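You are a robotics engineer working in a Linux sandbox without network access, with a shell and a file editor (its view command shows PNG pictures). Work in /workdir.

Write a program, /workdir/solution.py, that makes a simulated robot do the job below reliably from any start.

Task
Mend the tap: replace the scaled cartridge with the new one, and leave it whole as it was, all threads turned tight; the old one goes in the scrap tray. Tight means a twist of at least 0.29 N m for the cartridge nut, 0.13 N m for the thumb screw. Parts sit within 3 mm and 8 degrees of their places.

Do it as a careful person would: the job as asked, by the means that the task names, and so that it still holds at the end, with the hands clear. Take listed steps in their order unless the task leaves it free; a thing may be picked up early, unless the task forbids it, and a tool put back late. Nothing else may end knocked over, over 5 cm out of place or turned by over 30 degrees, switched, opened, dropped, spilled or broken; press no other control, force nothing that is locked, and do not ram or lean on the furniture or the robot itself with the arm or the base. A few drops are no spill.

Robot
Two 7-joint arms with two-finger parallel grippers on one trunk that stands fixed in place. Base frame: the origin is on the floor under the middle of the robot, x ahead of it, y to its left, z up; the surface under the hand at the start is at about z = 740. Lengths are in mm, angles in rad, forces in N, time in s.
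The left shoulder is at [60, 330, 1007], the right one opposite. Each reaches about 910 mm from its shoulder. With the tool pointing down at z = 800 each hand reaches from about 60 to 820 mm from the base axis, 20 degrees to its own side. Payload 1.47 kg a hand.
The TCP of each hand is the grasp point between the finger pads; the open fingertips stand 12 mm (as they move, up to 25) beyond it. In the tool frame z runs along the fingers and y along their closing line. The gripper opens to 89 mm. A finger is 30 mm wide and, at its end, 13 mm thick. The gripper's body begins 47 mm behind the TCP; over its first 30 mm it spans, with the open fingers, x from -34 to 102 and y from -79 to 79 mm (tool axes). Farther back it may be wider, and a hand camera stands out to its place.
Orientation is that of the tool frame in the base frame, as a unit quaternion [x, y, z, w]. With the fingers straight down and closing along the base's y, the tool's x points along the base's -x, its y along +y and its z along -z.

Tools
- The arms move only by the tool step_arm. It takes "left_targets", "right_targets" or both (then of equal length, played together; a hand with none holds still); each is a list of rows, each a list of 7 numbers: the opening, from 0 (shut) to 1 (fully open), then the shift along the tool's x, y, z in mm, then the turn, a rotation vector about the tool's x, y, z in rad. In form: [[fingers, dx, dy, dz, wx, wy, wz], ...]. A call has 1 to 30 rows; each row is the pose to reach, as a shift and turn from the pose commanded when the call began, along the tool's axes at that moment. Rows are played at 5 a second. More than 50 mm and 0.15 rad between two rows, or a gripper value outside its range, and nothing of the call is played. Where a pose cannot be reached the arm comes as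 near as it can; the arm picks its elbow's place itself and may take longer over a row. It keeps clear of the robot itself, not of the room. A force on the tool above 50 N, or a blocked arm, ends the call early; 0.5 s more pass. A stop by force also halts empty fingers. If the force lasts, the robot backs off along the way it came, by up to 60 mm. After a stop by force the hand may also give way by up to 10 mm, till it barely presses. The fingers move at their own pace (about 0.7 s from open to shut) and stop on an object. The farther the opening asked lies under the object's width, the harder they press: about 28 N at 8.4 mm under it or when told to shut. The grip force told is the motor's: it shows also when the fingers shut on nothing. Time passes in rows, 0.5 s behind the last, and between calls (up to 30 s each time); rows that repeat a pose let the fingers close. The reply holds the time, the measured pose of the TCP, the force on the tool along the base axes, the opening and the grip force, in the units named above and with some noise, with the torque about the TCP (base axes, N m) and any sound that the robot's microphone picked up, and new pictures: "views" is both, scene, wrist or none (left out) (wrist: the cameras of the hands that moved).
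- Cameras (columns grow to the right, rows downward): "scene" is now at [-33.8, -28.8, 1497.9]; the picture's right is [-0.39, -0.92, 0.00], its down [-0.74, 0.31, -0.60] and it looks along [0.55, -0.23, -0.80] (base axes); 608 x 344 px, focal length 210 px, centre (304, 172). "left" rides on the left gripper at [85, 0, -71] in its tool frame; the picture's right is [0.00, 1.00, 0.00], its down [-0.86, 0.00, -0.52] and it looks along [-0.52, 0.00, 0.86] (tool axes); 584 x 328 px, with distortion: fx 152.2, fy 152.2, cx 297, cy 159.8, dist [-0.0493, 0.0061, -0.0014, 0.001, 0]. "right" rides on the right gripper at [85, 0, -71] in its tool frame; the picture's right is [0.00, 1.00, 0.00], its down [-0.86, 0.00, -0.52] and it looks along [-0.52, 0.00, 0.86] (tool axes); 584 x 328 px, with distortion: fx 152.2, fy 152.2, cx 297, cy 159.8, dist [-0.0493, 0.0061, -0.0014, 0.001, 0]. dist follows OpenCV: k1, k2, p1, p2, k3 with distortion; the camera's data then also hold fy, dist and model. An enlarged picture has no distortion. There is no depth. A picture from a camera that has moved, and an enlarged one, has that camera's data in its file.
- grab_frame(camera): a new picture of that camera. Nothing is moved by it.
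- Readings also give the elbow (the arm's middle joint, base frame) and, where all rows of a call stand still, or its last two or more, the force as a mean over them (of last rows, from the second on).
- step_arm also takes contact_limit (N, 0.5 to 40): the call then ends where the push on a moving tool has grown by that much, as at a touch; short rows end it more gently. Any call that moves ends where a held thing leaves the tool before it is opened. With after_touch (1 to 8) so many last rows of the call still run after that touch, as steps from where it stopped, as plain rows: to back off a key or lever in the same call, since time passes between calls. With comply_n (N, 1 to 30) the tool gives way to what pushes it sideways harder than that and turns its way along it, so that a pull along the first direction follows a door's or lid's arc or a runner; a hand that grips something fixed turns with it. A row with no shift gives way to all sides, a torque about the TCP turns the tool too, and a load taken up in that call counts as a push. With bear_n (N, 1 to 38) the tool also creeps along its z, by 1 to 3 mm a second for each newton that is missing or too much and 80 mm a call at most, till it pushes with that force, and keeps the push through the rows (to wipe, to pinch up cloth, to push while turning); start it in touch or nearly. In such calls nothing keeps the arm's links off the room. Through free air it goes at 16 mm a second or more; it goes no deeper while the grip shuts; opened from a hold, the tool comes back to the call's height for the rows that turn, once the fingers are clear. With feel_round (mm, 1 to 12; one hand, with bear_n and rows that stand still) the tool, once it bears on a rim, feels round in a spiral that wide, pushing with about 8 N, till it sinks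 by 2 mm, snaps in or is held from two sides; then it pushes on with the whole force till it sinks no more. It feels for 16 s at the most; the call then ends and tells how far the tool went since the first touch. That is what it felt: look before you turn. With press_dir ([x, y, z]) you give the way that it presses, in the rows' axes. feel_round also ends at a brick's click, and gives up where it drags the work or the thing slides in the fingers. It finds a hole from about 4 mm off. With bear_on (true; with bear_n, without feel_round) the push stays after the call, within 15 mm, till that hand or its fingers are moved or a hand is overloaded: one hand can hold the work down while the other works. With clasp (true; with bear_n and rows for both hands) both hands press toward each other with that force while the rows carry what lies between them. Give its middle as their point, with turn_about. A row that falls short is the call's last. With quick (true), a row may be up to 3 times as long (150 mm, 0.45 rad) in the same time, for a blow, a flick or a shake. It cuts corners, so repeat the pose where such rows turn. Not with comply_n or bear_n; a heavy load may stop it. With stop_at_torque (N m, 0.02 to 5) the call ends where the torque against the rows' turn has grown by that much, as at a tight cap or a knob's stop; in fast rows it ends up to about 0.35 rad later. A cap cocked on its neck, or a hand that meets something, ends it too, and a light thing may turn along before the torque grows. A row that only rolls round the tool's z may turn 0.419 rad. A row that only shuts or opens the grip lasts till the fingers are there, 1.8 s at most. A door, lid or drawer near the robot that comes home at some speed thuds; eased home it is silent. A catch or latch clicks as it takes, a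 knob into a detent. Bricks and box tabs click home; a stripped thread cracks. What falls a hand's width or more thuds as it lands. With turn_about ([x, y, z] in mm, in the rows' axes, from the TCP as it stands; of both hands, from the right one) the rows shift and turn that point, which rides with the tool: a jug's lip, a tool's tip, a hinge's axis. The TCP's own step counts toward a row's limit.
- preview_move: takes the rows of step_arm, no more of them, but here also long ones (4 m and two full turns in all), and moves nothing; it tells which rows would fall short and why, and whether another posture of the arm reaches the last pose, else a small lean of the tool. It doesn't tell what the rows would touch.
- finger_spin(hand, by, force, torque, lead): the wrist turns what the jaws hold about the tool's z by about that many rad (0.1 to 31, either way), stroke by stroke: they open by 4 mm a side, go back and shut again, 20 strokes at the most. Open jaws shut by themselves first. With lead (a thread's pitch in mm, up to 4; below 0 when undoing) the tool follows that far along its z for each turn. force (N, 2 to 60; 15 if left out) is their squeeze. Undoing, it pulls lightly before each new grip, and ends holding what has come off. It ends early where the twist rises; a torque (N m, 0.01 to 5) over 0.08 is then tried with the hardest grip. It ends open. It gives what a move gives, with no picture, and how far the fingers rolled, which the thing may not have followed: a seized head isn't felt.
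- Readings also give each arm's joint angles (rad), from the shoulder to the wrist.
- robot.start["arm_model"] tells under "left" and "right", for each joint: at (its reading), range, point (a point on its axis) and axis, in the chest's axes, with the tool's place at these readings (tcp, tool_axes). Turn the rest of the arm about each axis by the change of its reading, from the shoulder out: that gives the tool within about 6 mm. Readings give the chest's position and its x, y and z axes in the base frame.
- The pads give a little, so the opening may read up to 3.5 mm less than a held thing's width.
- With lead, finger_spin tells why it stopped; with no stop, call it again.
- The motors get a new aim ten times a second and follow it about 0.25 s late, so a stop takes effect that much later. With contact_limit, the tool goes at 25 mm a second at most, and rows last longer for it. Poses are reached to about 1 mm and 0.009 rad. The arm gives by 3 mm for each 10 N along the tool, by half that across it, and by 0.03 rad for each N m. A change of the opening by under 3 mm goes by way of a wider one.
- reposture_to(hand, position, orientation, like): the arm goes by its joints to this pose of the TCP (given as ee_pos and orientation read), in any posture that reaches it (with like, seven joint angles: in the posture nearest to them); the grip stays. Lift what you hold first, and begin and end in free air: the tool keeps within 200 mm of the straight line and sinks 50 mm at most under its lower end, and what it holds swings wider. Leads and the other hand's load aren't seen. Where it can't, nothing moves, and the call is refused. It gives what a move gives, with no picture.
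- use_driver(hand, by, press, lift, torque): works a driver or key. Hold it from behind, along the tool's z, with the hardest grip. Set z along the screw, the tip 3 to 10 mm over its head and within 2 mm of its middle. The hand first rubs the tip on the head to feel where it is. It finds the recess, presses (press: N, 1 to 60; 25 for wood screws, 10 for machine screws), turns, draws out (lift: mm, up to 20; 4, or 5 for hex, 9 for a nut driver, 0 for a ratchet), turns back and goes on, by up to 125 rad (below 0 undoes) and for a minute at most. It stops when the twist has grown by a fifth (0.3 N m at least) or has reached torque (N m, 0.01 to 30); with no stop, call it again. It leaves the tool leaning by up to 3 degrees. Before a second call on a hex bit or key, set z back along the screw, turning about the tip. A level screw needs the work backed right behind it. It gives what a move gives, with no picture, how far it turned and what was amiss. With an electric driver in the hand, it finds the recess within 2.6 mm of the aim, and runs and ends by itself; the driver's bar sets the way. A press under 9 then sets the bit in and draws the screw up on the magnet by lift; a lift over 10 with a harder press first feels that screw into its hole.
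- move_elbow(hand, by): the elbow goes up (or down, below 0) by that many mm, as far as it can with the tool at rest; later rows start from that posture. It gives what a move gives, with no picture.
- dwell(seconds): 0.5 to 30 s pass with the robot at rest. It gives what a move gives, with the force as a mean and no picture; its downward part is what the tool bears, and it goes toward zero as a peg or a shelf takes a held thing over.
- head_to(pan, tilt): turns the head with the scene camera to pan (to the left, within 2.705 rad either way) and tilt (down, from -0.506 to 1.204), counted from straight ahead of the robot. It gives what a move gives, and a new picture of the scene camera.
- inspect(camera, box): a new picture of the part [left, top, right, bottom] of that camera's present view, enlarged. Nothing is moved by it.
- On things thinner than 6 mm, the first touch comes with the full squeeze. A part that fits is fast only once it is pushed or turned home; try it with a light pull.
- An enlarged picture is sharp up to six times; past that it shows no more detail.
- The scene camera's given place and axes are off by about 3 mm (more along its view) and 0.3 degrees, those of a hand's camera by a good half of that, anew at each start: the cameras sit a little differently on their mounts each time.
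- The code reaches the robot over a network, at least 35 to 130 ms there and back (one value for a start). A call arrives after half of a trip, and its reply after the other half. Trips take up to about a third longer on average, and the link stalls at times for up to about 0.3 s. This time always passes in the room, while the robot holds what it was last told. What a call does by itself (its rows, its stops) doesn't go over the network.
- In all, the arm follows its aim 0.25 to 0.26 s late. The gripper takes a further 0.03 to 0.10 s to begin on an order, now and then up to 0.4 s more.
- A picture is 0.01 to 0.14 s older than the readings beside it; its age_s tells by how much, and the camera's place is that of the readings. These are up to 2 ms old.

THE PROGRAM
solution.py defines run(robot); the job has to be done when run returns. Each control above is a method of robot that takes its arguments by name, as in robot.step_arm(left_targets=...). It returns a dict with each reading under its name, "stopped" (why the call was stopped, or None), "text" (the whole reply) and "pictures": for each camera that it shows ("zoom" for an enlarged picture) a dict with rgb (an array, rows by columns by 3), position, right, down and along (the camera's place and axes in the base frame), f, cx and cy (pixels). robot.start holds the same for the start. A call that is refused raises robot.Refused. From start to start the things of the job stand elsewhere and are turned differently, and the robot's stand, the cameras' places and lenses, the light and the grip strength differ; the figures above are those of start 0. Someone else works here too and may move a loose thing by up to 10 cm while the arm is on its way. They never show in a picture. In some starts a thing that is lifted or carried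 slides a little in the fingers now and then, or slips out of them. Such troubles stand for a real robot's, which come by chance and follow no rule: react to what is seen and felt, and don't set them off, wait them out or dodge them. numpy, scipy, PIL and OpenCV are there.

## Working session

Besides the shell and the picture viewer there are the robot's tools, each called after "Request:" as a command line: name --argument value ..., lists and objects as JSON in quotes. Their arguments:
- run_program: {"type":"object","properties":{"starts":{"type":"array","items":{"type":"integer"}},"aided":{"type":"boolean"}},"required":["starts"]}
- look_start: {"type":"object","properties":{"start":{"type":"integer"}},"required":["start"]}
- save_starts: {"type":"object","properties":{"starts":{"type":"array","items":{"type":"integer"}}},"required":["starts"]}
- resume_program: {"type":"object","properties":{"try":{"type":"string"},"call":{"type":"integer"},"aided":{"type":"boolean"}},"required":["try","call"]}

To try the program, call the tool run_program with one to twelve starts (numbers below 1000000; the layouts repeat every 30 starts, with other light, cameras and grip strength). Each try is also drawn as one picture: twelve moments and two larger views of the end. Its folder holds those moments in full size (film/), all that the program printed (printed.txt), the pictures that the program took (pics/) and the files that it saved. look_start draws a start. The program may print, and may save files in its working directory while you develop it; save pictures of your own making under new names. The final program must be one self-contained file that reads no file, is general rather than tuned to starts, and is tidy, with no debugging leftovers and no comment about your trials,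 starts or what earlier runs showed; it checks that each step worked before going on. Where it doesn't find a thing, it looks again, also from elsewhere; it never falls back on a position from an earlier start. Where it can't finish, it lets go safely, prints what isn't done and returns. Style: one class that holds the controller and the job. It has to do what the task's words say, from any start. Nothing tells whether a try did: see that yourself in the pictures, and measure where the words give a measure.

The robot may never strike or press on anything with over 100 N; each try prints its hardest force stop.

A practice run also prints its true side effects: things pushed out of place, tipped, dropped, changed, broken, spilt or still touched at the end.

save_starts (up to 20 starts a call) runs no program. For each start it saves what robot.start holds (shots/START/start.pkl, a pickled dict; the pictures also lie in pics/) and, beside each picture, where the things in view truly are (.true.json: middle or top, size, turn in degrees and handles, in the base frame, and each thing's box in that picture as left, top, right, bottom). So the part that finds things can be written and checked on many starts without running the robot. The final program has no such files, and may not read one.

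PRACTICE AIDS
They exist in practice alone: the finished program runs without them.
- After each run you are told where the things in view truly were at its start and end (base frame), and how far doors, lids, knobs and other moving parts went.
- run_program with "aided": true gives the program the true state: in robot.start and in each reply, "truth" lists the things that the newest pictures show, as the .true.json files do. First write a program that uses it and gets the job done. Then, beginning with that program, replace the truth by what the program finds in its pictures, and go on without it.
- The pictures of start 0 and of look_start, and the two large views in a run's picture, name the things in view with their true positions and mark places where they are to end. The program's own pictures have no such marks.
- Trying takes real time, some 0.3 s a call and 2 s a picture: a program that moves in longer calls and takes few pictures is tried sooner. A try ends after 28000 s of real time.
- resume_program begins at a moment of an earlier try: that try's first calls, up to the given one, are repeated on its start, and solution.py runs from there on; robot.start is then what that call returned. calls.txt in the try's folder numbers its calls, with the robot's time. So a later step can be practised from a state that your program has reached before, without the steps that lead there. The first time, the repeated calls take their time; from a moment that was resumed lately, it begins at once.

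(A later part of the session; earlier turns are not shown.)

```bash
                pose, score = max((pose, score), self.rests_near(name, views[0], place(guess, solid.middle), 20),
                                  key=lambda fit: fit[1])
            if score < 0.6 * CONVINCING:
                return None
            views.insert(0, self.look_at(name, pose, shun=views))
            ray = place(pose, solid.middle) - views[1].camera[0]
            shifts = (np.arange(-20, 21, 1.5)[:, None, None] * ray / np.linalg.norm(ray) + level_shifts(3, 1.5)).reshape(-1, 3)
            pose, score = spot(views, solid, [pose], shifts, (5, 5, 5, 0.3, 0.3, 0.3), others, count=4)
            pose, score = refine(views, solid, pose, (3, 3, 3, 0.2, 0.2, 0.2), others)
            if score < CONVINCING:
                return None
            if lean(pose) < 0.07 and name != "lever":
                pose = refine(views, solid, righted(pose), (3, 3, 3, 0, 0, 0.1), others)[0]
        while name == "new" and lean(pose) < 0.45:
            pose, clear = turn_to_key(views[::-1], pose, others)
            if clear > CONVINCING or len(views) > 3:
                break
            views.insert(0, self.look_at(name, pose, shun=views))
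        return pose

    def on_tap(self, pose):
        return apart(pose[0], self.poses["body"][0]) < 20 and pose[0][2] > self.table + 60 and lean(pose) < 0.6

    def locate(self, name):
        """Look where a part was left; if it isn't there, search the tap and the table."""
        guess = self.poses.pop(name, None)
        pose = guess and self.examine(name, guess, True)
        if guess:
            self.last_seen[name] = guess[0]
        if not pose and name in self.last_seen and apart(self.last_seen[name], self.poses["body"][0]) < 50:
            pose = self.fallen_on_tap(name)
        for _ in range(2):
            for guess in () if pose else self.search(name):
                pose = self.examine(name, guess, False)
                if pose:
                    break
        if not pose:
            raise RuntimeError(f"the {PARTS[name].label} was not found")
        self.poses[name] = pose
        return pose

    def fallen_on_tap(self, name):
        self.use(self.hand_for(name, self.poses["body"][0]))
        seat = self.seat(name)
        view = self.look_at(name, raised(seat, 8))
        poses = [spun(seat, angle) for angle in (np.arange(-6, 7) * 0.1 if name == "lever" else (0,))]
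        shifts = (np.arange(-1, PARTS[name].entry + 8, 1.5)[:, None, None] * UP + level_shifts(4.5, 1.5)).reshape(-1, 3)
        pose, score = spot([view], SHAPES[name], poses, shifts, (2, 2, 3, 0.2, 0.2, 0.2), self.things(name), count=5)
        return self.examine(name, pose, False) if score > 0.8 * CONVINCING else None

    def in_hand(self):
        """Measure how the held part sits in the fingers; it may have slid down or swung about them."""
        solid, tool, others = SHAPES[self.held], self.tool(), self.things()
        expected = chain(tool, self.grasp)
        view = self.look(place(expected, solid.middle) - UP * 4, min(solid.size, 38) + 14)
        spin = 0.08 * (PARTS[self.held].angles is not None)
        pose, score = spot([view], solid, [expected], level_shifts(1.5, 0.5), (0.8, 0.6, 0.3, 0.005, 0.02, spin),
                           others, tool[1], count=2)
        pads = place(tool, UP * 15)
        swings = [turn(tool[1][:, 1] * angle) for angle in np.arange(-4, 5) * 0.1]
        poses = [(pads + swing @ (expected[0] - pads), swing @ expected[1]) for swing in swings]
        shifts = np.array([tool[1][:, 0] * x - UP * z for z in np.arange(-3, 26, 1.0) for x in np.arange(-4, 5, 1.0)])
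        slid, slid_score = spot([view], solid, poses, shifts, (2, 0.6, 3, 0.01, 0.1, spin), others, tool[1], count=6)
        if slid_score > score + 0.08:
            pose, score = slid, slid_score
        self.grasp = chain(inverse(tool), pose)
        return score

    # ------------------------------------------------------------ handling

    def ways_to_grip(self, name, pose):
        """Poses of the tool that hold a part, the best first. One that lies is taken with the hand leaning
        toward its top, so that it can be stood up."""
        data = PARTS[name]
        if lean(pose) < 0.45:
            now = bearing(local(pose, pose[0] - level(self.aims[self.hand][5])))
            angles = data.angles or now + np.array(sorted(np.arange(-11, 13) * PI / 12, key=abs))
            return [chain(pose, (UP * (data.tips + higher + tip_depth(data.width)), turn_z(angle) @ FACING))
                    for higher in (0, 3, 6) for angle in angles]
        top = bearing(pose[1][:, 2])
        directions = [top] if lean(pose) < 2.8 else [bearing(-pose[1][:, 0])] if name == "lever" else np.arange(12) * PI / 6
        leanings = [(direction, min(tilt, lean(pose))) for tilt in (0.6, 0.48, 0.36) for direction in directions]
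        leanings += [(direction + back, 0.0) for back in (0, PI) for direction in directions]
        attitudes = [turn_z(direction) @ turn_y(tilt) @ FACING for direction, tilt in leanings]
        return [(place(pose, UP * data.waist) - axes @ [x, 0, z], axes)
                for axes in attitudes for x, z in ((-2, 15), (0, 17), (4, 18), (8, 18), (10, 20), (0, 21))]

    def pick_up(self, name, pose):
        data = PARTS[name]
        for margin, play in ((3.0, 16), (1.2, 16), (1.2, 8), (-0.5, 6)):
            tool = next((tool for tool in self.ways_to_grip(name, pose) if self.reaches(tool) and all(
                self.clearance((place(tool, -UP * back), tool[1]), data.width + gap, (name,)) > margin * (gap > 0 or not self.on_tap(pose))
                for back, gap in ((0, play), (0, 0), (25, play)))), None)
            if tool:
                break
        else:
            raise RuntimeError(f"there is no room for the fingers at the {data.label}")
        inner = local(tool, place(pose, SHAPES[name].points))
        before = place(tool, -UP * (tip_depth(data.width) - inner[np.abs(inner[:, 0]) < 20, 2].min() + 8)), tool[1]
        self.travel(before, data.width + play)
        self.settle(before, 0.8)
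        if self.move(tool, stride=5, contact_limit=5):
            self.shift(up=2.5)
        self.settle(self.tool() if np.linalg.norm(self.tool()[0] - tool[0]) > 2 else tool, 0.8)
        grasp = chain(inverse(self.tool()), pose)
        self.grip(0)
        if not data.width - 5 < self.reading("width") < data.width + 4.5:
            raise RuntimeError(f"the fingers did not close on the {data.label}")
        self.hold(name, grasp)

    def hold(self, name, grasp):
        """Note a part as held; the fingers have centred it and set its axis square to their closing line."""
        centre = middle_of(name, grasp) * [1, 0, 1]
        axis = grasp[1][:, 2] * [1, 0, 1]
        axes = turn(np.cross(grasp[1][:, 2], axis / np.linalg.norm(axis))) @ grasp[1]
        self.held, self.grasp = name, (centre - axes[:, 2] * SHAPES[name].middle[2], axes)
        self.poses.pop(name, None)

    def lift(self):
        """Raise the held part straight up until it is clear."""
        tool = pose_of(self.aims[self.hand])
        height = next((height for height in np.arange(15, 90, 2.0) if self.clearance(raised(tool, height)) > 8), 90)
        if self.move(raised(tool, height), stride=6, contact_limit=35):
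            raise RuntimeError(f"the {PARTS[self.held].label} is stuck")

    def let_go(self):
        """Open the fingers and draw back; the part stays where it is."""
        name, tool = self.held, self.tool()
        pose = self.poses[name] = chain(tool, self.grasp)
        self.held = None
        self.move((tool[0] + UP * 0.3, pose_of(self.aims[self.hand])[1]))
        self.grip(PARTS[name].width + 14)
        self.draw_back(tip_depth(PARTS[name].width) - local(tool, place(pose, SHAPES[name].points))[:, 2].min() + 8)

    def draw_back(self, distance):
        tool = pose_of(self.aims[self.hand])
        self.move(self.within_reach((place(tool, -UP * distance), tool[1]), tool[0][2]), stride=20)

    def hand_pose(self, point, yaw, slant=0.0):
        """The pose of the tool that rests the held part on a point, leaning by slant."""
        axes = turn_z(yaw) @ FINGERS_DOWN
        tilt = tilt_to(axes @ self.grasp[1][:, 2])
        axes = turn(-tilt * (1 - slant / max(np.linalg.norm(tilt), 1e-9))) @ axes
        return chain(resting(self.held, point, axes @ self.grasp[1]), inverse(self.grasp))

    def yaw_at(self, point, slant, hover, margin, ignore=()):
        """A yaw with which the hand can rest its part on a point, or None."""
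        middle = self.middle_yaw(point)
        steep = lean((None, -self.hand_pose(point, middle, slant)[1])) > 0.4
        wish = middle if steep else self.aims[self.hand][5]
        for yaw in sorted(middle + np.linspace(-2.6, 2.6, 15), key=lambda yaw: abs(yaw - wish)):
            tool = raised(self.hand_pose(point, yaw, slant), hover)
            pickable = slant != PI / 2 or self.reaches((tool[0], turn_z(bearing(tool[1] @ self.grasp[1][:, 2])) @ FACING))
            if (self.reaches(tool) and pickable and not (steep and (self.stretch(tool) < 300 or abs(yaw - middle) > 1.9))
                    and self.clearance(tool, PARTS[self.held].width + 14, ignore) > margin):
                return yaw
        return None

    def free_spots(self, name):
        """Points on the bare mat with room for a part and the fingers, the nearest to the tap first."""
        bare = self.mat.copy()
        for solid, pose in self.things("leaflet"):
            corners = (place(pose, solid.points)[:, :2] - self.grid[0, 0, :2]) / apart(self.grid[0, 0], self.grid[0, 1])
            bare &= cv2.fillConvexPoly(np.ones(bare.shape, np.uint8), cv2.convexHull(corners.astype(np.int32)), 0) > 0
        room = cv2.distanceTransform(np.pad(bare, 1).astype(np.uint8), cv2.DIST_L2, 5)[1:-1:5, 1:-1:5].ravel() * 3
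        points, need = self.grid[::5, ::5].reshape(-1, 3), 52
        owner = self.shoulders["right" if name == "old" else "left"]
        tap = self.poses["body"][0]
        cost = (np.linalg.norm(points - tap, axis=1) + 3 * np.maximum(70 - room, 0) + 2 * np.maximum(tap[0] - 170 - points[:, 0], 0)
                + 4 * np.maximum(points[:, 0] - tap[0], 0))
        return [points[i] for i in np.argsort(cost) if room[i] > need and 250 < apart(points[i], owner) < 690]

    def is_bare(self, points):
        """Whether the mat shows at these points, as far as they are in sight."""
        view = self.look(points.mean(0), 90)
        points = points[in_sight(view, points, self.things() + [(SHAPES[self.held], chain(view.tool, self.grasp))])]
        return len(points) < 10 or lookup(colour_map(view, "green"), project(view, points)).mean() > 0.8

    def set_down(self, point, yaw, slant=0.0):
        self.travel(raised(self.hand_pose(point, yaw, slant), 22))
        self.in_hand()
        tool = self.hand_pose(point, yaw, slant)
        self.move(raised(tool, 12), stride=10, contact_limit=4)
        self.move(raised(tool, -8), stride=3, contact_limit=2.5)
        name = self.held
        self.let_go()
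        axes = self.poses[name][1] @ turn_y(0.1 * (name == "lever"))
        self.poses[name] = resting(name, point, axes)

    def park(self):
        """Put the held part down: standing if the hand can lean that far, else a quarter turn nearer to it."""
        name, held_at = self.held, np.arccos(np.clip(-self.grasp[1][2, 2], -1, 1))
        slant = 0.0 if held_at < 1.25 else PI / 2 if held_at < 2.82 else PI
        if name == "screw" and slant == 0:
            return self.park_screw()
        taken = []
        for point in self.free_spots(name):
            if any(apart(point, other) < 60 for other in taken):
                continue
            yaw = self.yaw_at(point, slant, 14, 10)
            if yaw is None:
                continue
            tool = self.hand_pose(point, yaw, slant)
            self.travel(raised(tool, 85))
            if self.is_bare(point + level_shifts(40, 5)):
                return self.set_down(point, yaw, slant)
            taken.append(point)
        raise RuntimeError(f"there is no free place for the {PARTS[name].label}")

    def lower_into(self, tool, entry, force):
        """Lower the held part along a vertical to a pose of the tool. Gives how far short of it the tool stopped."""
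        if not self.move(raised(tool, entry + 2.5), stride=5, contact_limit=force):
            self.settle(raised(tool, entry + 2.5))
            self.move(raised(tool, -4), stride=3, contact_limit=force)
        return self.tool()[0][2] - tool[0][2]

    def find_socket(self, view=None):
        """Measure the screw's socket on the kit board; if it isn't there, find the board anew."""
        def fit(seen, pose, reach):
            return spot([seen], SHAPES["socket"], [pose], level_shifts(reach, 1), (3, 3, 0.2, 0, 0, 0), self.things("socket", "screw"))

        if view is not None:
            pose, score = fit(view, self.poses["socket"], 10)
            if score > CONVINCING:
                self.poses["socket"] = pose
                return True
        self.poses.pop("socket", None)
        for board in self.search("board"):
            ends = [spun(board, angle) for angle in (0, PI)]
            guesses = [(place(end, SOCKET_ON_BOARD), np.eye(3)) for end in ends]
            self.poses["board"] = board
            pose, score = max((fit(self.look(guess[0], 40), guess, 14) for guess in guesses), key=lambda each: each[1])
            if score > CONVINCING + 0.1:
                self.poses["socket"] = pose
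                return False
        raise RuntimeError("the socket for the thumb screw was not found")

    def park_screw(self):
        """Stand the screw in its socket, and let go only when it has sunk in."""
        for attempt in range(12):
            yaw = self.yaw_at(self.poses["socket"][0] + UP * SCREW_IN_SOCKET, 0.0, 7, 2, ("socket",))
            if yaw is None:
                raise RuntimeError("there is no room for the hand at the socket")
            self.travel(raised(self.hand_pose(self.poses["socket"][0], yaw), 32))
            if not self.find_socket(self.look(self.poses["socket"][0] + UP * 12, 30)):
                continue
            self.in_hand()
            aside = level(2.4 * attempt) * 0.45 * np.sqrt(attempt)
            point = self.poses["socket"][0] + UP * SCREW_IN_SOCKET
            if self.lower_into(self.hand_pose(point + aside, yaw), 13, 3) < 7.5:
                self.let_go()
                self.poses["screw"] = point, np.eye(3)
                return
            self.shift(up=18, stride=10)
        raise RuntimeError("the thumb screw did not go into its socket")

    def fetch(self, name):
        """Take a part upright into the hand that works with it, standing it up or passing it over first."""
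        for _ in range(6):
            pose = self.locate(name)
            if self.on_tap(pose) and PARTS[name].pitch and lean(pose) < 0.1:
                self.unscrew(name, pose[0][2] - self.seat(name)[0][2])
            else:
                self.pick_up(name, pose)
            self.lift()
            if lean(pose) < 0.45 and (self.hand == "right") == (name == "old"):
                return
            self.park()
        raise RuntimeError(f"the {PARTS[name].label} could not be stood up")

    # ------------------------------------------------------------ threads

    def take_thread(self, name, height, way):
        """Shut the fingers on a threaded part with the wrist wound back; gives the stroke that it has that way."""
        data = PARTS[name]
        centre = place(self.seat(name), UP * (max(height, 0) + data.tips + tip_depth(data.width)))
        if apart(self.tool()[0], centre) > 4 or self.tool()[0][2] > centre[2] + 8:
            above = at(centre, self.seat(name)[0][2] + SHAPES[name].points[:, 2].max() + height + 32)
            self.travel((above, turn_z(self.middle_yaw(centre) - way * 2.4) @ FINGERS_DOWN), data.width + 12)
            if self.move((centre, pose_of(self.aims[self.hand])[1]), stride=5, contact_limit=5):
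                raise RuntimeError(f"something is in the way at the {data.label}")
        else:
            self.grip(data.width + 10)
        start = self.aims[self.hand]
        wound = np.r_[centre, 0, 0, start[5] - way * ROLL_LIMIT - self.reading("joint angles")[6]]
        self.play([np.r_[wound[:5], start[5]]] + between(np.r_[wound[:5], start[5]], wound, 40))
        self.settle(pose_of(wound), 0.7)
        self.grip(0)
        if abs(self.reading("width") - data.width + 1) > 4:
            raise RuntimeError(f"the fingers did not close on the {data.label}")
        return way * ROLL_LIMIT - self.reading("joint angles")[6]

    def unscrew(self, name, height):
        """Turn a part out, stroke by stroke, until a light pull finds it free."""
        data = PARTS[name]
        for _ in range(12):
            stroke = self.take_thread(name, height, 1)
            grasp = chain(inverse(self.tool()), raised(self.seat(name), height))
            rise, low = data.pitch * stroke / (2 * PI), self.aims[self.hand][2]
            self.shift(up=rise + 2.5, roll=stroke, hold=2)
            if self.reading("mean force")[2] > -2.5:
                self.shift(up=3, hold=2)
                if self.reading("mean force")[2] > -2.5:
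                    return self.hold(name, grasp)
            rise = min(rise, max(data.loose - height, 0))
            self.shift(up=low + rise - self.aims[self.hand][2])
            height += rise
        raise RuntimeError(f"the {data.label} does not come off")

    def twist_now(self, count):
        return np.mean([self.call("dwell", seconds=0.5)[f"{self.hand}_moment"][2] for _ in range(count)])

    def pull_tight(self, name, height):
        """Turn on in small steps and measure the twist; tells whether it is well over what counts as tight."""
        data, twists = PARTS[name], []
        self.take_thread(name, height, -1)
        at_rest = self.twist_now(5)
        for _ in range(18):
            self.shift(roll=-0.05)
            twists.append(self.reading("moment")[2] - at_rest)
            if len(twists) > 2 and np.mean(twists[-3:]) > 1.25 * data.tight + 0.05:
                break
        return (np.mean(twists[-4:]) + self.twist_now(4) - at_rest) / 2 > data.tight + 0.025

    def screw_home(self, name):
        data = PARTS[name]
        height = data.loose
        for count in range(11):
            stroke = self.take_thread(name, height, -1)
            yaw = self.aims[self.hand][5]
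            stopped = self.shift(roll=stroke, bear_n=4, stop_at_torque=0.12 + 0.45 * data.tight)
            height = max(height + data.pitch * (self.aims[self.hand][5] - yaw) / (2 * PI), 0)
            self.shift(up=self.tool()[0][2] - self.aims[self.hand][2])
            if (stopped or count > 5) and self.pull_tight(name, height):
                self.grip(data.width + 14)
                return self.draw_back(25)
        raise RuntimeError(f"the {data.label} does not come tight")

    # ------------------------------------------------------------ the steps

    def prepare(self):
        """Make sure of the socket and of the new cartridge before the tap is opened."""
        self.use("left")
        if "socket" not in self.poses:
            self.find_socket()
        pose = self.locate("new")
        if lean(pose) > 0.2 or apart(pose[0], self.poses["socket"][0]) < 36:
            self.fetch("new") if lean(pose) < 0.45 else (self.pick_up("new", pose), self.lift())
            self.park()

    def take_off(self, name):
        for _ in range(5):
            if name not in self.poses or self.on_tap(self.poses[name]) or not self.is_parked(name):
                pose = self.poses[name] if name in self.poses and not self.on_tap(self.poses[name]) else None
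                self.fetch(name)
                self.park()
            self.locate(name)
            if self.is_parked(name):
                return
        raise RuntimeError(f"the {PARTS[name].label} does not stay where it is put")

    def is_parked(self, name):
        pose = self.poses[name]
        if name == "screw":
            return apart(pose[0], self.poses["socket"][0]) < 6 and lean(pose) < 0.3
        return lean(pose) < 0.2 and apart(pose[0], self.poses["body"][0]) > 90

    def in_tray(self, pose):
        x, y, z = local(self.poses["tray"], middle_of("old", pose))
        return abs(x) < TRAY[1][0] - 12 and abs(y) < TRAY[1][1] - 12 and z < 42

    def find_tray(self):
        self.last_seen["tray"] = self.poses.get("tray", self.poses["body"])[0]
        pose = next(self.search("tray"), None)
        if pose is None:
            raise RuntimeError("the scrap tray was not found")
        self.poses["tray"] = pose

    def scrap_old(self):
        self.find_tray()
        if "old" not in self.poses and self.in_tray(self.locate("old")):
            return
        self.fetch("old")
        for _ in range(3):
            point = place(self.poses["tray"], UP * 4)
            yaw = self.yaw_at(point, 0.0, 10, 5)
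            if yaw is None:
                raise RuntimeError("the scrap tray is out of reach")
            self.travel(raised(self.hand_pose(point, yaw), 110))
            view = self.look(point, 110)
            pose, score = spot([view], SHAPES["tray"], [self.poses["tray"]], level_shifts(24, 3), (10, 10, 0, 0, 0, 0.2),
                               [(SHAPES["old"], chain(view.tool, self.grasp))])
            if score > CONVINCING + 0.1:
                self.poses["tray"] = pose
                self.set_down(place(pose, UP * 4), yaw)
                if self.in_tray(self.locate("old")):
                    return
                break
            self.find_tray()
        raise RuntimeError("the old cartridge is not in the tray")

    def insert(self, name):
        """Lower the held part onto the tap until it has entered, feeling round where it lands on a rim."""
        data, seat = PARTS[name], self.seat(name)
        yaw = self.middle_yaw(seat[0]) + (2.4 if data.pitch else -2.2)

        def home():
            return chain(seat, inverse(self.grasp)) if data.angles else self.hand_pose(seat[0], yaw)

        for attempt in range(4):
            height = next(height for height in np.arange(data.entry + 10, 200, 2.0) if self.clearance(raised(home(), height)) > 8)
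            self.travel(raised(home(), height))
            self.in_hand()
            tool = chain(spun(seat, (0, 0, 0.05, -0.05)[attempt]), inverse(self.grasp)) if data.angles else home()
            short = self.lower_into(tool, data.entry, 5)
            if short > data.loose + 2.8:
                self.shift(hold=2, bear_n=8, feel_round=2 + attempt)
                short = self.tool()[0][2] - tool[0][2]
            if short < data.loose + 2.8:
                return
            self.lift()
        raise RuntimeError(f"the {data.label} does not go on")

    def sits(self, name, height=0.0):
        """Look whether a part sits on the tap at that height over its seat, straight and turned right."""
        data, seat = PARTS[name], self.seat(name)
        view = self.look_at(name, seat, bearing(-seat[1][:, 0]) if data.angles else None)
        tilt = 0.04 if name == "lever" else 0.02
        pose, score = spot([view], SHAPES[name], [seat], np.arange(-2, data.entry + 4, 0.7)[:, None] * UP,
                           (0.4, 0.4, 3, tilt, tilt, 0.1), self.things(name))
        if score < CONVINCING:
            self.poses.pop(name, None)
            self.last_seen[name] = seat[0]
            return False
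        self.poses[name] = pose
        turned = abs(turn_of(pose[1] @ seat[1].T)[2]) if data.angles else 0
        return abs(pose[0][2] - seat[0][2] - height) < 2.0 and lean(pose) < 0.09 and turned < 0.11

    def put_on(self, name):
        data = PARTS[name]
        self.fetch(name)
        self.insert(name)
        if name == "dome":
            self.shift(hold=6, bear_n=24)
        self.let_go()
        if data.pitch:
            self.screw_home(name)
        if not self.sits(name):
            raise RuntimeError(f"the {data.label} does not sit right")

    def make_safe(self):
        """After a failed step: put down what is held, open the fingers and draw back."""
        for attempt in range(2):
            try:
                if self.held:
                    self.lift()
                    self.park() if attempt == 0 else self.lay_aside()
                self.grip(min(self.reading("width") + 14, FULL_OPENING) if self.reading("width") > 3 else 30)
                return self.draw_back(40)
            except (RuntimeError, self.robot.Refused):
                continue

    def lay_aside(self):
        """Rest the held part on the mat just as it is held."""
        point = self.free_spots(self.held)[0]
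        self.travel(raised(self.hand_pose(point, self.middle_yaw(point), np.arccos(-self.grasp[1][2, 2])), 20))
        self.shift(up=-35, stride=3, contact_limit=2.5)
        self.let_go()

    def work(self):
        steps = [("survey the table", self.survey, ()), ("check the new cartridge", self.prepare, ())]
        steps += [(f"take off the {PARTS[name].label}", self.take_off, (name,)) for name in ("screw", "lever", "dome", "nut")]
        steps += [("put the old cartridge in the scrap tray", self.scrap_old, ())]
        steps += [(f"fit the {PARTS[name].label}", self.put_on, (name,)) for name in ("new", "nut", "dome", "lever", "screw")]
        for index, (title, step, arguments) in enumerate(steps):
            for _ in range(6):
                try:
                    step(*arguments)
                    break
                except (RuntimeError, self.robot.Refused) as trouble:
                    print(f"Trying to {title}: {trouble}.")
                    self.make_safe()
            else:
                print("Not done: " + "; ".join(title for title, _, _ in steps[index:]) + ".")
                break
        else:
            print("The tap is mended.")
        self.stand_by()


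def run(robot):
    TapMender(robot).work()
E
python3 - <<'E'
s=open('/workdir/src/20_shapes.py').read()
s=s.replace("def hand_points(opening):","@lru_cache(maxsize=None)\ndef hand_points(opening):")
open('/workdir/src/20_shapes.py','w').write(s)
s=open('/workdir/src/10_head.py').read()
s=s.replace("from types import","from functools import lru_cache\nfrom types import")
open('/workdir/src/10_head.py','w').write(s)
E
cat > dev/trace.py <<'E'


# ======================= development tracing =======================
import json, time, traceback, functools
np.set_printoptions(precision=1, suppress=True, linewidth=200)
TRUE = {'screw':'thumb screw','lever':'tap lever','dome':'cover dome','nut':'cartridge nut','new':'new cartridge','old':'scaled cartridge','tray':'scrap tray','board':'tap kit board'}
LOG = open('log.txt','w',buffering=1); G = SimpleNamespace(job=None,depth=0,n=0,truth={},view=None,fresh={},hook=None,limit=2500)
def log(*a): print('%4.0f'%(G.job.state['t'] if G.job else 0),' '*G.depth+' '.join(str(x) for x in a),file=LOG)
def note(rep):
    for t in rep.get('truth') or []: G.truth[t['name']]=t; G.fresh[t['name']]=G.n
def fmt(x):
    if isinstance(x,tuple) and len(x)==2 and isinstance(x[1],np.ndarray) and x[1].shape==(3,3):
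        return '(%s ln%.2f x%.2f z%.2f)'%(np.asarray(x[0]),lean(x),bearing(x[1][:,0]),bearing(x[1][:,2]))
    if isinstance(x,(float,np.floating)): return '%.2f'%x
    if isinstance(x,(list,tuple)): return '['+' '.join(fmt(y) for y in x)+']'
    if isinstance(x,SimpleNamespace): return 'v%d'%getattr(x,'n',-1)
    return str(x)
def versus(name,pose):
    t=G.truth.get(TRUE.get(name))
    if not t or pose is None: return ''
    c=place(pose,{'lever':[34,0,8.5],'new':[1.5,0,33],'old':[1.5,0,33],'screw':[0,0,12.5],'dome':[0,0,18],'nut':[0,0,11],'tray':[0,0,15],'board':[0,0,14.5]}[name])
    return 'ERR%s tilt %d/%d dyaw %d age %d'%(c-t['centre'],np.degrees(lean(pose)),t['tilt'],np.degrees(wrap(bearing(pose[1][:,0])-np.radians(t['yaw']-90))),G.n-G.fresh[TRUE[name]])
_spot=spot
def spot(views,solid,poses,shifts,*a,**k):
    t0=time.process_time(); r=_spot(views,solid,poses,shifts,*a,**k); name=next((n for n,s in SHAPES.items() if s is solid),'stem')
    if G.depth>=0 and not getattr(G,'quiet',0): log('spot',name,fmt(views),len(poses),fmt(r),versus(name,r[0]) if name in TRUE else '','%.1fs'%(time.process_time()-t0))
    FITS.write(json.dumps(dict(name=name,views=[getattr(v,'n',-1) for v in views],p=np.asarray(r[0][0]).tolist(),R=r[0][1].tolist(),score=r[1]))+'\n')
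    return r
FITS=open('fits.jsonl','w',buffering=1)
_key=turn_to_key
def turn_to_key(*a):
    r=_key(*a); log('key',fmt(r),versus('new',r[0])); return r
def traced(name):
    f=getattr(TapMender,name)
    @functools.wraps(f)
    def g(self,*a,**k):
        log('>',name,self.hand[0],*[fmt(x) for x in a]); G.depth+=1
        if name=='calibrate': G.quiet=1
        try: r=f(self,*a,**k)
        except Exception as e:
            G.depth-=1; G.quiet=0; log('!',name,repr(e)[:200]); raise
        G.depth-=1; extra=''
        if name=='calibrate': G.quiet=0; extra=fmt(self.poses['body'])+str(self.mounts[self.hand]*[1,1,1,1e3,1e3,1e3])+versus('screw',self.poses['screw'])
        if name=='in_hand': extra=fmt(self.grasp)+versus(self.held,chain(self.tool(),self.grasp))
        if name in('locate','examine'): extra=versus(a[0],r)
        if r is not None or extra: log('<',name,fmt(r),extra)
        return r
    setattr(TapMender,name,g)
for _n in 'survey calibrate prepare take_off scrap_old put_on locate examine fallen_on_tap in_hand pick_up lift let_go set_down park lower_into find_socket park_screw unscrew pull_tight twist_now screw_home insert sits make_safe is_bare find_tray'.split():
    if hasattr(TapMender,_n): traced(_n)
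_call=TapMender.call
def call(self,control,**k):
    G.job=self
    if self.state['t']>G.limit: raise SystemError('too long')
    r=_call(self,control,**k); note(r); h=self.hand; rows=k.get(h+'_targets')
    ex={a:b for a,b in r.items() if a not in('stopped','text','t','pictures','truth') and not a.startswith(('left_','right_','chest','head')) and 'allow a turn' not in a}
    s=self.stance()
    if control!='dwell': log('.',control if not rows else len(rows),h[0],s[:3],'t%.2f y%.2f j%.2f'%(np.hypot(*s[3:5]),s[5],self.reading('joint angles')[6]),'F',self.reading('ft_force'),'Mz',self.reading('moment')[2],'w',self.reading('width'),self.reading('grasp_force'),
        {a:b for a,b in k.items() if a not in (h+'_targets','views')} or '',(r['stopped'] or '')[:100],str(ex)[:300] if ex else '')
    if G.hook: G.hook(self)
    return r
TapMender.call=call
_picture=TapMender.picture
def picture(self,*a):
    robot=self.robot
    class Spy:
        def inspect(s,**k): r=robot.inspect(**k); G.n+=1; note(r); s.truth=r.get('truth'); return r
    self.robot=spy=Spy()
    try: v=_picture(self,*a)
    finally: self.robot=robot
    v.n=G.n; d={x:(b.tolist() if hasattr(b,'tolist') else b) for x,b in v.picture.items() if x!='rgb'}
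    d.update(hand=self.hand,truth=spy.truth,tcp=v.tool[0].tolist(),quat=self.reading('orientation'),width=v.opening,mount=self.mounts[self.hand].tolist(),
             poses={n:[np.asarray(p[0]).tolist(),p[1].tolist()] for n,p in self.poses.items()},held=self.held,grasp=self.held and [self.grasp[0].tolist(),self.grasp[1].tolist()])
    cv2.imwrite('v%03d.png'%G.n,v.picture['rgb'][:,:,::-1]); json.dump(d,open('v%03d.json'%G.n,'w')); return v
TapMender.picture=picture
def run(robot):
    note(robot.start); t0=time.process_time()
    try:
        job=TapMender(robot); G.job=job
        globals().get('experiment',TapMender.work)(job)
    except Exception: log(traceback.format_exc()); print(traceback.format_exc()[-400:])
    print('t %.0f cpu %.0f pics %d'%(job.state['t'],time.process_time()-t0,G.n))
E
cat > dev/build.sh <<'E'
#!/bin/bash
# build.sh [final | experiment files...]
cd /workdir
if [ "$1" = final ]; then cat src/*.py > solution.py; else cat src/*.py dev/trace.py "$@" > solution.py; fi
python3 -c "import ast;ast.parse(open('solution.py').read())" && wc -l solution.py
E
chmod +x dev/build.sh; dev/build.sh; python3 -m pyflakes solution.py 2>&1 | head
```

```text
1538 solution.py
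python3.13: No module named pyflakes
```

```bash
cd /workdir && ls && cat dev/build.sh && cat src/10_head.py src/20_shapes.py
```

```text
dev
lay.py
pics
runs
shots
solution.py
src
start0
#!/bin/bash
# build.sh [final | experiment files...]
cd /workdir
if [ "$1" = final ]; then cat src/*.py > solution.py; else cat src/*.py dev/trace.py "$@" > solution.py; fi
python3 -c "import ast;ast.parse(open('solution.py').read())" && wc -l solution.py
"""Replace the cartridge of a mixer tap, with two arms and their hand cameras.

Lengths are in mm and angles in rad. A pose is a pair (origin, axes). Each thing has its origin in
the middle of its underside, z up its axis and x toward its key, arm or spout. A stance is a pose of
the hand as six numbers: position, tilt about the base's x and y, and a yaw that counts whole turns.
"""
from functools import lru_cache
from types import SimpleNamespace

import cv2
import numpy as np
from scipy.optimize import least_squares
from scipy.spatial.transform import Rotation

PI = np.pi
UP = np.array([0.0, 0.0, 1.0])
FINGERS_DOWN = np.diag([-1.0, 1.0, -1.0])
FULL_OPENING = 88.7


# ---------------------------------------------------------------- geometry

def turn(vector):
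    return Rotation.from_rotvec(vector).as_matrix()


def turn_y(angle):
    return turn([0, angle, 0])


def turn_z(angle):
    return turn([0, 0, angle])


def turn_of(axes):
    return Rotation.from_matrix(axes).as_rotvec()


def wrap(angle):
    return (angle + PI) % (2 * PI) - PI


def at(point, z):
    return np.array([point[0], point[1], z], float)


def level(angle):
    return np.array([np.cos(angle), np.sin(angle), 0.0])


def bearing(vector):
    return float(np.arctan2(vector[1], vector[0]))


def apart(a, b):
    """The distance of two points as seen from above."""
    return float(np.hypot(a[0] - b[0], a[1] - b[1]))


def place(pose, points):
    return np.asarray(points, float) @ pose[1].T + pose[0]


def local(pose, points):
    return (np.asarray(points, float) - pose[0]) @ pose[1]


def chain(outer, inner):
    return place(outer, inner[0]), outer[1] @ inner[1]


def inverse(pose):
    return -pose[0] @ pose[1], pose[1].T


def raised(pose, height):
    return pose[0] + UP * height, pose[1]


def spun(pose, angle):
    return pose[0], pose[1] @ turn_z(angle)


def lean(pose):
    """The angle between a thing's axis and the vertical."""
    return float(np.arccos(np.clip(pose[1][2, 2], -1, 1)))


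def tilt_to(direction):
    """The least turn that takes the vertical to a direction."""
    axis = np.cross(UP, direction)
    return axis / max(np.linalg.norm(axis), 1e-9) * np.arccos(np.clip(direction[2], -1, 1))


def righted(pose):
    return pose[0], turn(-tilt_to(pose[1][:, 2])) @ pose[1]


def pose_of(stance):
    return stance[:3].copy(), turn(at(stance[3:5], 0)) @ turn_z(stance[5]) @ FINGERS_DOWN


def stance_of(pose, near_yaw):
    tilt = tilt_to(-pose[1][:, 2])
    yaw = bearing(-(turn(-tilt) @ pose[1])[:, 0])
    return np.array([*pose[0], *tilt[:2], near_yaw + wrap(yaw - near_yaw)])


def between(start, end, stride):
    """Stances from one to another within the limits of a row; a long way begins and ends gently."""
    change = end - start
    shift, tilt = np.linalg.norm(change[:3]), np.linalg.norm(change[3:5])
    count = max(shift / stride, tilt / 0.1, 1.0)
    rolling = apart(start, end) < 0.01 and tilt < 1e-4 and shift < 6
    count = int(np.ceil(max(count, abs(change[5]) / 0.41 if rolling else np.hypot(tilt, change[5]) / 0.14)))
    steps = np.r_[0.5, np.ones(max(count - 1, 1)), 0.5, 0.2] if shift > 25 and stride > 10 else np.ones(count)
    return [start + change * share for share in np.cumsum(steps) / steps.sum()]


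def tip_depth(opening):
    """How far the fingertips stand beyond the TCP."""
    return float(np.interp(opening, [0, 11, 22, 31, 40, 49, 58, 71, FULL_OPENING],
                           [24.5, 25.3, 25.2, 24.9, 24.2, 23.2, 21.6, 18.5, 12.3]))


# ---------------------------------------------------------------- shapes

def grid_on(low, high, spacing):
    """Points on the faces of a block."""
    lines = [np.linspace(a, b, max(2, int(np.ceil((b - a) / spacing)) + 1)) for a, b in zip(low, high)]
    points = np.stack(np.meshgrid(*lines), -1).reshape(-1, 3)
    return points[np.any(np.isclose(points, low) | np.isclose(points, high), axis=1)]


def circle(radius, z, spacing, least):
    angles = np.linspace(0, 2 * PI, max(least, int(2 * PI * radius / spacing)), endpoint=False)
    return np.array([level(angle) * radius + UP * z for angle in angles])


def shape(drums=(), blocks=(), rings=(), lines=(), spots=(), spacing=1.5):
    """Sample the edges and the coloured surfaces of a thing.

    drums: (radius, low, high, colour), about the axis; blocks: (low corner, high corner, colour);
    rings: (x, y, z, radius); lines: (from, to); spots: (radius, z, colour), on level faces.
    """
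    points, tangents, patches = [], [], []
    for x, y, z, radius in rings:
        ring = circle(radius, 0, spacing, 12)
        points += list(ring + [x, y, z])
        tangents += list(np.cross(UP, ring) / radius)
    for start, end in np.array(lines, float).reshape(-1, 2, 3):
        length = np.linalg.norm(end - start)
        count = max(2, int(length / spacing))
        points += [start + (end - start) * (i + 0.5) / count for i in range(count)]
        tangents += [(end - start) / length] * count
    for radius, low, high, colour in drums:
        heights = np.linspace(low, high, max(3, int((high - low) / 4) + 2))[1:-1]
        patches += [(circle(radius, z, 4, 8), colour) for z in heights]
    for low, high, colour in blocks:
        faces = grid_on(low, high, min(3 * spacing, np.sort(np.subtract(high, low))[1] / 3))
        patches.append((faces[np.sum(np.isclose(faces, low) | np.isclose(faces, high), axis=1) == 1], colour))
    patches += [(circle(radius, z, 4, 8), colour) for radius, z, colour in spots]
    skin = [(point, colour) for patch, colour in patches if colour for point in patch]
    points = np.array(points)
    middle = (points.min(0) + points.max(0)) / 2
    return SimpleNamespace(
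        drums=[drum[:3] for drum in drums], blocks=[block[:2] for block in blocks], spacing=spacing,
        points=points, tangents=np.array(tangents), middle=middle, size=np.linalg.norm(points - middle, axis=1).max(),
        skin=np.array([point for point, _ in skin]).reshape(-1, 3), colours=np.array([colour for _, colour in skin]))


def rims(*pairs):
    return [(0, 0, z, radius) for radius, z in pairs]


def outline(low, high, z):
    corners = [(low[0], low[1], z), (high[0], low[1], z), (high[0], high[1], z), (low[0], high[1], z)]
    return [(corners[i - 1], corners[i]) for i in range(4)]


def frame(low, high):
    uprights = [((x, y, low[2]), (x, y, high[2])) for x in (low[0], high[0]) for y in (low[1], high[1])]
    return outline(low, high, low[2]) + outline(low, high, high[2]) + uprights


STEM = (-4.4, -4.4, 51.0), (4.4, 4.4, 66.0)
KEY = (17.0, -2.5, 18.0), (19.8, 2.5, 33.0)
LEVER_ARM = (19.0, -8.4, 9.0), (87.0, 8.4, 15.7)
LEVER_HOLE = (-4.8, -4.8), (4.8, 4.8)
PLATE = (-44.6, -69.6, 0.0), (74.5, 69.6, 15.0)
BOLTS = np.array([(x, y, 18.3) for x in (-31.4, 60.7) for y in (-56.0, 56.0)])
BOARD = (-110.0, -85.0, 0.0), (110.0, 85.0, 13.0)
TRAY = (-58.5, -48.5, 0.0), (58.5, 48.5, 30.0)
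LEAFLET = (-3.0, -210.0, 0.0), (0.0, 210.0, 297.0)
LEAFLET_LEAN = 0.47
SOCKET_ON_BOARD = np.array([72.0, -37.6, 14.0])
SCREW_IN_SOCKET = 2.0


def cartridge(body, trim):
    return shape(drums=[(17.0, 0.0, 7.0, trim), (17.0, 7.0, 37.3, body), (12.0, 37.3, 51.0, body)],
                 blocks=[(*STEM, trim), (*KEY, None)], lines=frame(*STEM),
                 rings=rims((17.0, 0.5), (17.0, 7.0), (16.8, 37.2), (12.0, 37.3), (11.7, 50.8), (2.6, 66.0)),
                 spots=[(14.5, 37.3, body), (9.0, 51.0, body)])


def tray():
    (x0, y0, _), (x1, y1, top) = TRAY
    walls = [((x0, y0, 0), (x1, y1, 4)), ((x0, y0, 0), (x0 + 2, y1, top)), ((x1 - 2, y0, 0), (x1, y1, top)),
             ((x0, y0, 0), (x1, y0 + 2, top)), ((x0, y1 - 2, 0), (x1, y1, top))]
    return shape(blocks=[(*wall, "red") for wall in walls], lines=outline(*TRAY, top), spacing=4.0)


SHAPES = {
    "screw": shape(drums=[(2.5, 0.0, 13.3, None), (11.0, 13.3, 23.0, "dark"), (9.5, 23.0, 25.0, None)],
                   rings=rims((2.5, 0.0), (11.0, 13.4), (11.0, 22.9), (7.0, 25.0)),
                   spots=[(4.0, 25.0, "pale"), (8.5, 25.0, "dark"), (7.0, 13.3, "dark")], spacing=1.0),
    "lever": shape(drums=[(20.9, 0.0, 14.1, None), (18.5, 14.1, 17.0, None)], blocks=[(*LEVER_ARM, "metal")],
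                   rings=rims((20.9, 0.0), (20.9, 14.1), (18.5, 17.0)) + [(33.9, y, 15.8, 2.0) for y in (-4.0, 4.0)],
                   lines=outline(*LEVER_HOLE, 17.0) + outline(*LEVER_HOLE, 0.0) + frame(*LEVER_ARM),
                   spots=[(14.0, 17.0, "metal"), (14.0, 0.0, "metal")]),
    "dome": shape(drums=[(25.0, 0.0, 29.6, None), (20.3, 29.6, 34.2, None), (13.0, 34.2, 35.6, None)],
                  rings=rims((25.0, 0.0), (23.3, 0.0), (25.0, 29.6), (20.3, 34.2), (12.8, 35.6)),
                  spots=[(16.5, 35.2, "metal")]),
    "nut": shape(drums=[(22.7, 0.0, 21.0, None), (21.7, 21.0, 22.0, None)],
                 rings=rims((22.7, 0.2), (20.0, 0.0), (22.7, 21.0), (21.7, 22.0), (12.6, 22.0)),
                 spots=[(15.5, 22.0, "brass"), (19.0, 22.0, "brass")]),
    "new": cartridge("blue", "pale"),
    "old": cartridge("brass", "brass"),
    "socket": shape(drums=[(6.2, 0.0, 14.6, None)], rings=rims((6.2, 0.0), (6.2, 14.6), (3.2, 14.6)), spacing=0.7),
    "board": shape(blocks=[(*BOARD, "wood")], lines=frame(*BOARD), spacing=6.0),
    "tray": tray(),
    "leaflet": shape(blocks=[(*LEAFLET, "pale")], lines=frame(*LEAFLET), spacing=10.0),
    "body": shape(drums=[(25.0, 15.0, 88.0, None), (20.0, 88.0, 101.0, None)],
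                  blocks=[(*PLATE, "metal"), ((0, -13, 35), (115, 13, 90), None)],
                  rings=[(*bolt, 5.6) for bolt in BOLTS], lines=frame(*PLATE), spacing=2.5),
}
STEM_SHAPE = shape(blocks=[(*STEM, None)], lines=frame(*STEM), spacing=0.7)
KEY_SHAPE = shape(blocks=[(*KEY, "pale")], lines=frame(*KEY), spacing=0.7)


def distance_to(solid, points):
    """How far points, in the thing's axes, lie outside it; below 0 within."""
    gaps = [np.stack([np.hypot(points[:, 0], points[:, 1]) - radius,
                      np.maximum(low - points[:, 2], points[:, 2] - high)], 1) for radius, low, high in solid.drums]
    gaps += [np.maximum(np.subtract(low, points), np.subtract(points, high)) for low, high in solid.blocks]
    return np.min([np.linalg.norm(np.maximum(gap, 0), axis=1) + np.minimum(gap.max(1), 0) for gap in gaps], axis=0)


def finger_blocks(opening):
    """The fingers and their links as blocks in tool axes."""
    half, tip, blocks = opening / 2, tip_depth(opening), []
    for near, far, low, high in ((half, half + 14, tip - 45, tip), (half + 2, half + 22, tip - 45, tip - 14),
                                 (half + 2, half + 34, -75, tip - 32)):
        blocks += [((-15, near, low), (15, far, high)), ((-15, -far, low), (15, -near, high))]
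    return blocks


@lru_cache(maxsize=None)
def hand_points(opening):
    """Points on the fingers, the gripper's body, the camera and the wrist, in tool axes."""
    bulk = [((-34, -45, -100), (34, 45, -47)), ((0, -35, -110), (102, 35, -50)), ((-48, -48, -250), (48, 48, -100))]
    return np.concatenate([grid_on(*block, 7.5) for block in finger_blocks(opening)]
                          + [grid_on(*block, 16) for block in bulk])


def resting(name, point, axes):
    """The pose of a thing, turned to these axes, that rests on a level surface with its middle over a point."""
    solid = SHAPES[name]
    return at(point - axes[:, 2] * solid.middle[2], point[2] - (solid.points @ axes[2]).min()), axes


def ways_to_rest(name, point):
    """A thing's poses at a point: standing, lying and upside down, each turned all ways."""
    around = np.arange(0, 2 * PI, PI / 10)
    leans = {"screw": [(1.1, around), (PI / 2, around), (PI, [0])],
             "lever": [(0.1, np.arange(0, 2 * PI, PI / 20)), (PI, np.arange(0, 2 * PI, PI / 20))],
             "dome": [(0, [0]), (PI / 2, around), (PI, [0])], "nut": [(0, [0]), (PI / 2, around), (PI, [0])],
             "new": [(0, [0, PI / 4]), (PI / 2, around)], "old": [(0, [0, PI / 4]), (PI / 2, around)],
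             "board": [(0, np.arange(0, PI, 0.1))], "tray": [(0, np.arange(0, PI, 0.1))]}[name]
    return [resting(name, point, turn_z(yaw) @ turn_y(slant)) for slant, yaws in leans for yaw in yaws]


def middle_of(name, pose):
    return place(pose, UP * SHAPES[name].middle[2])
```

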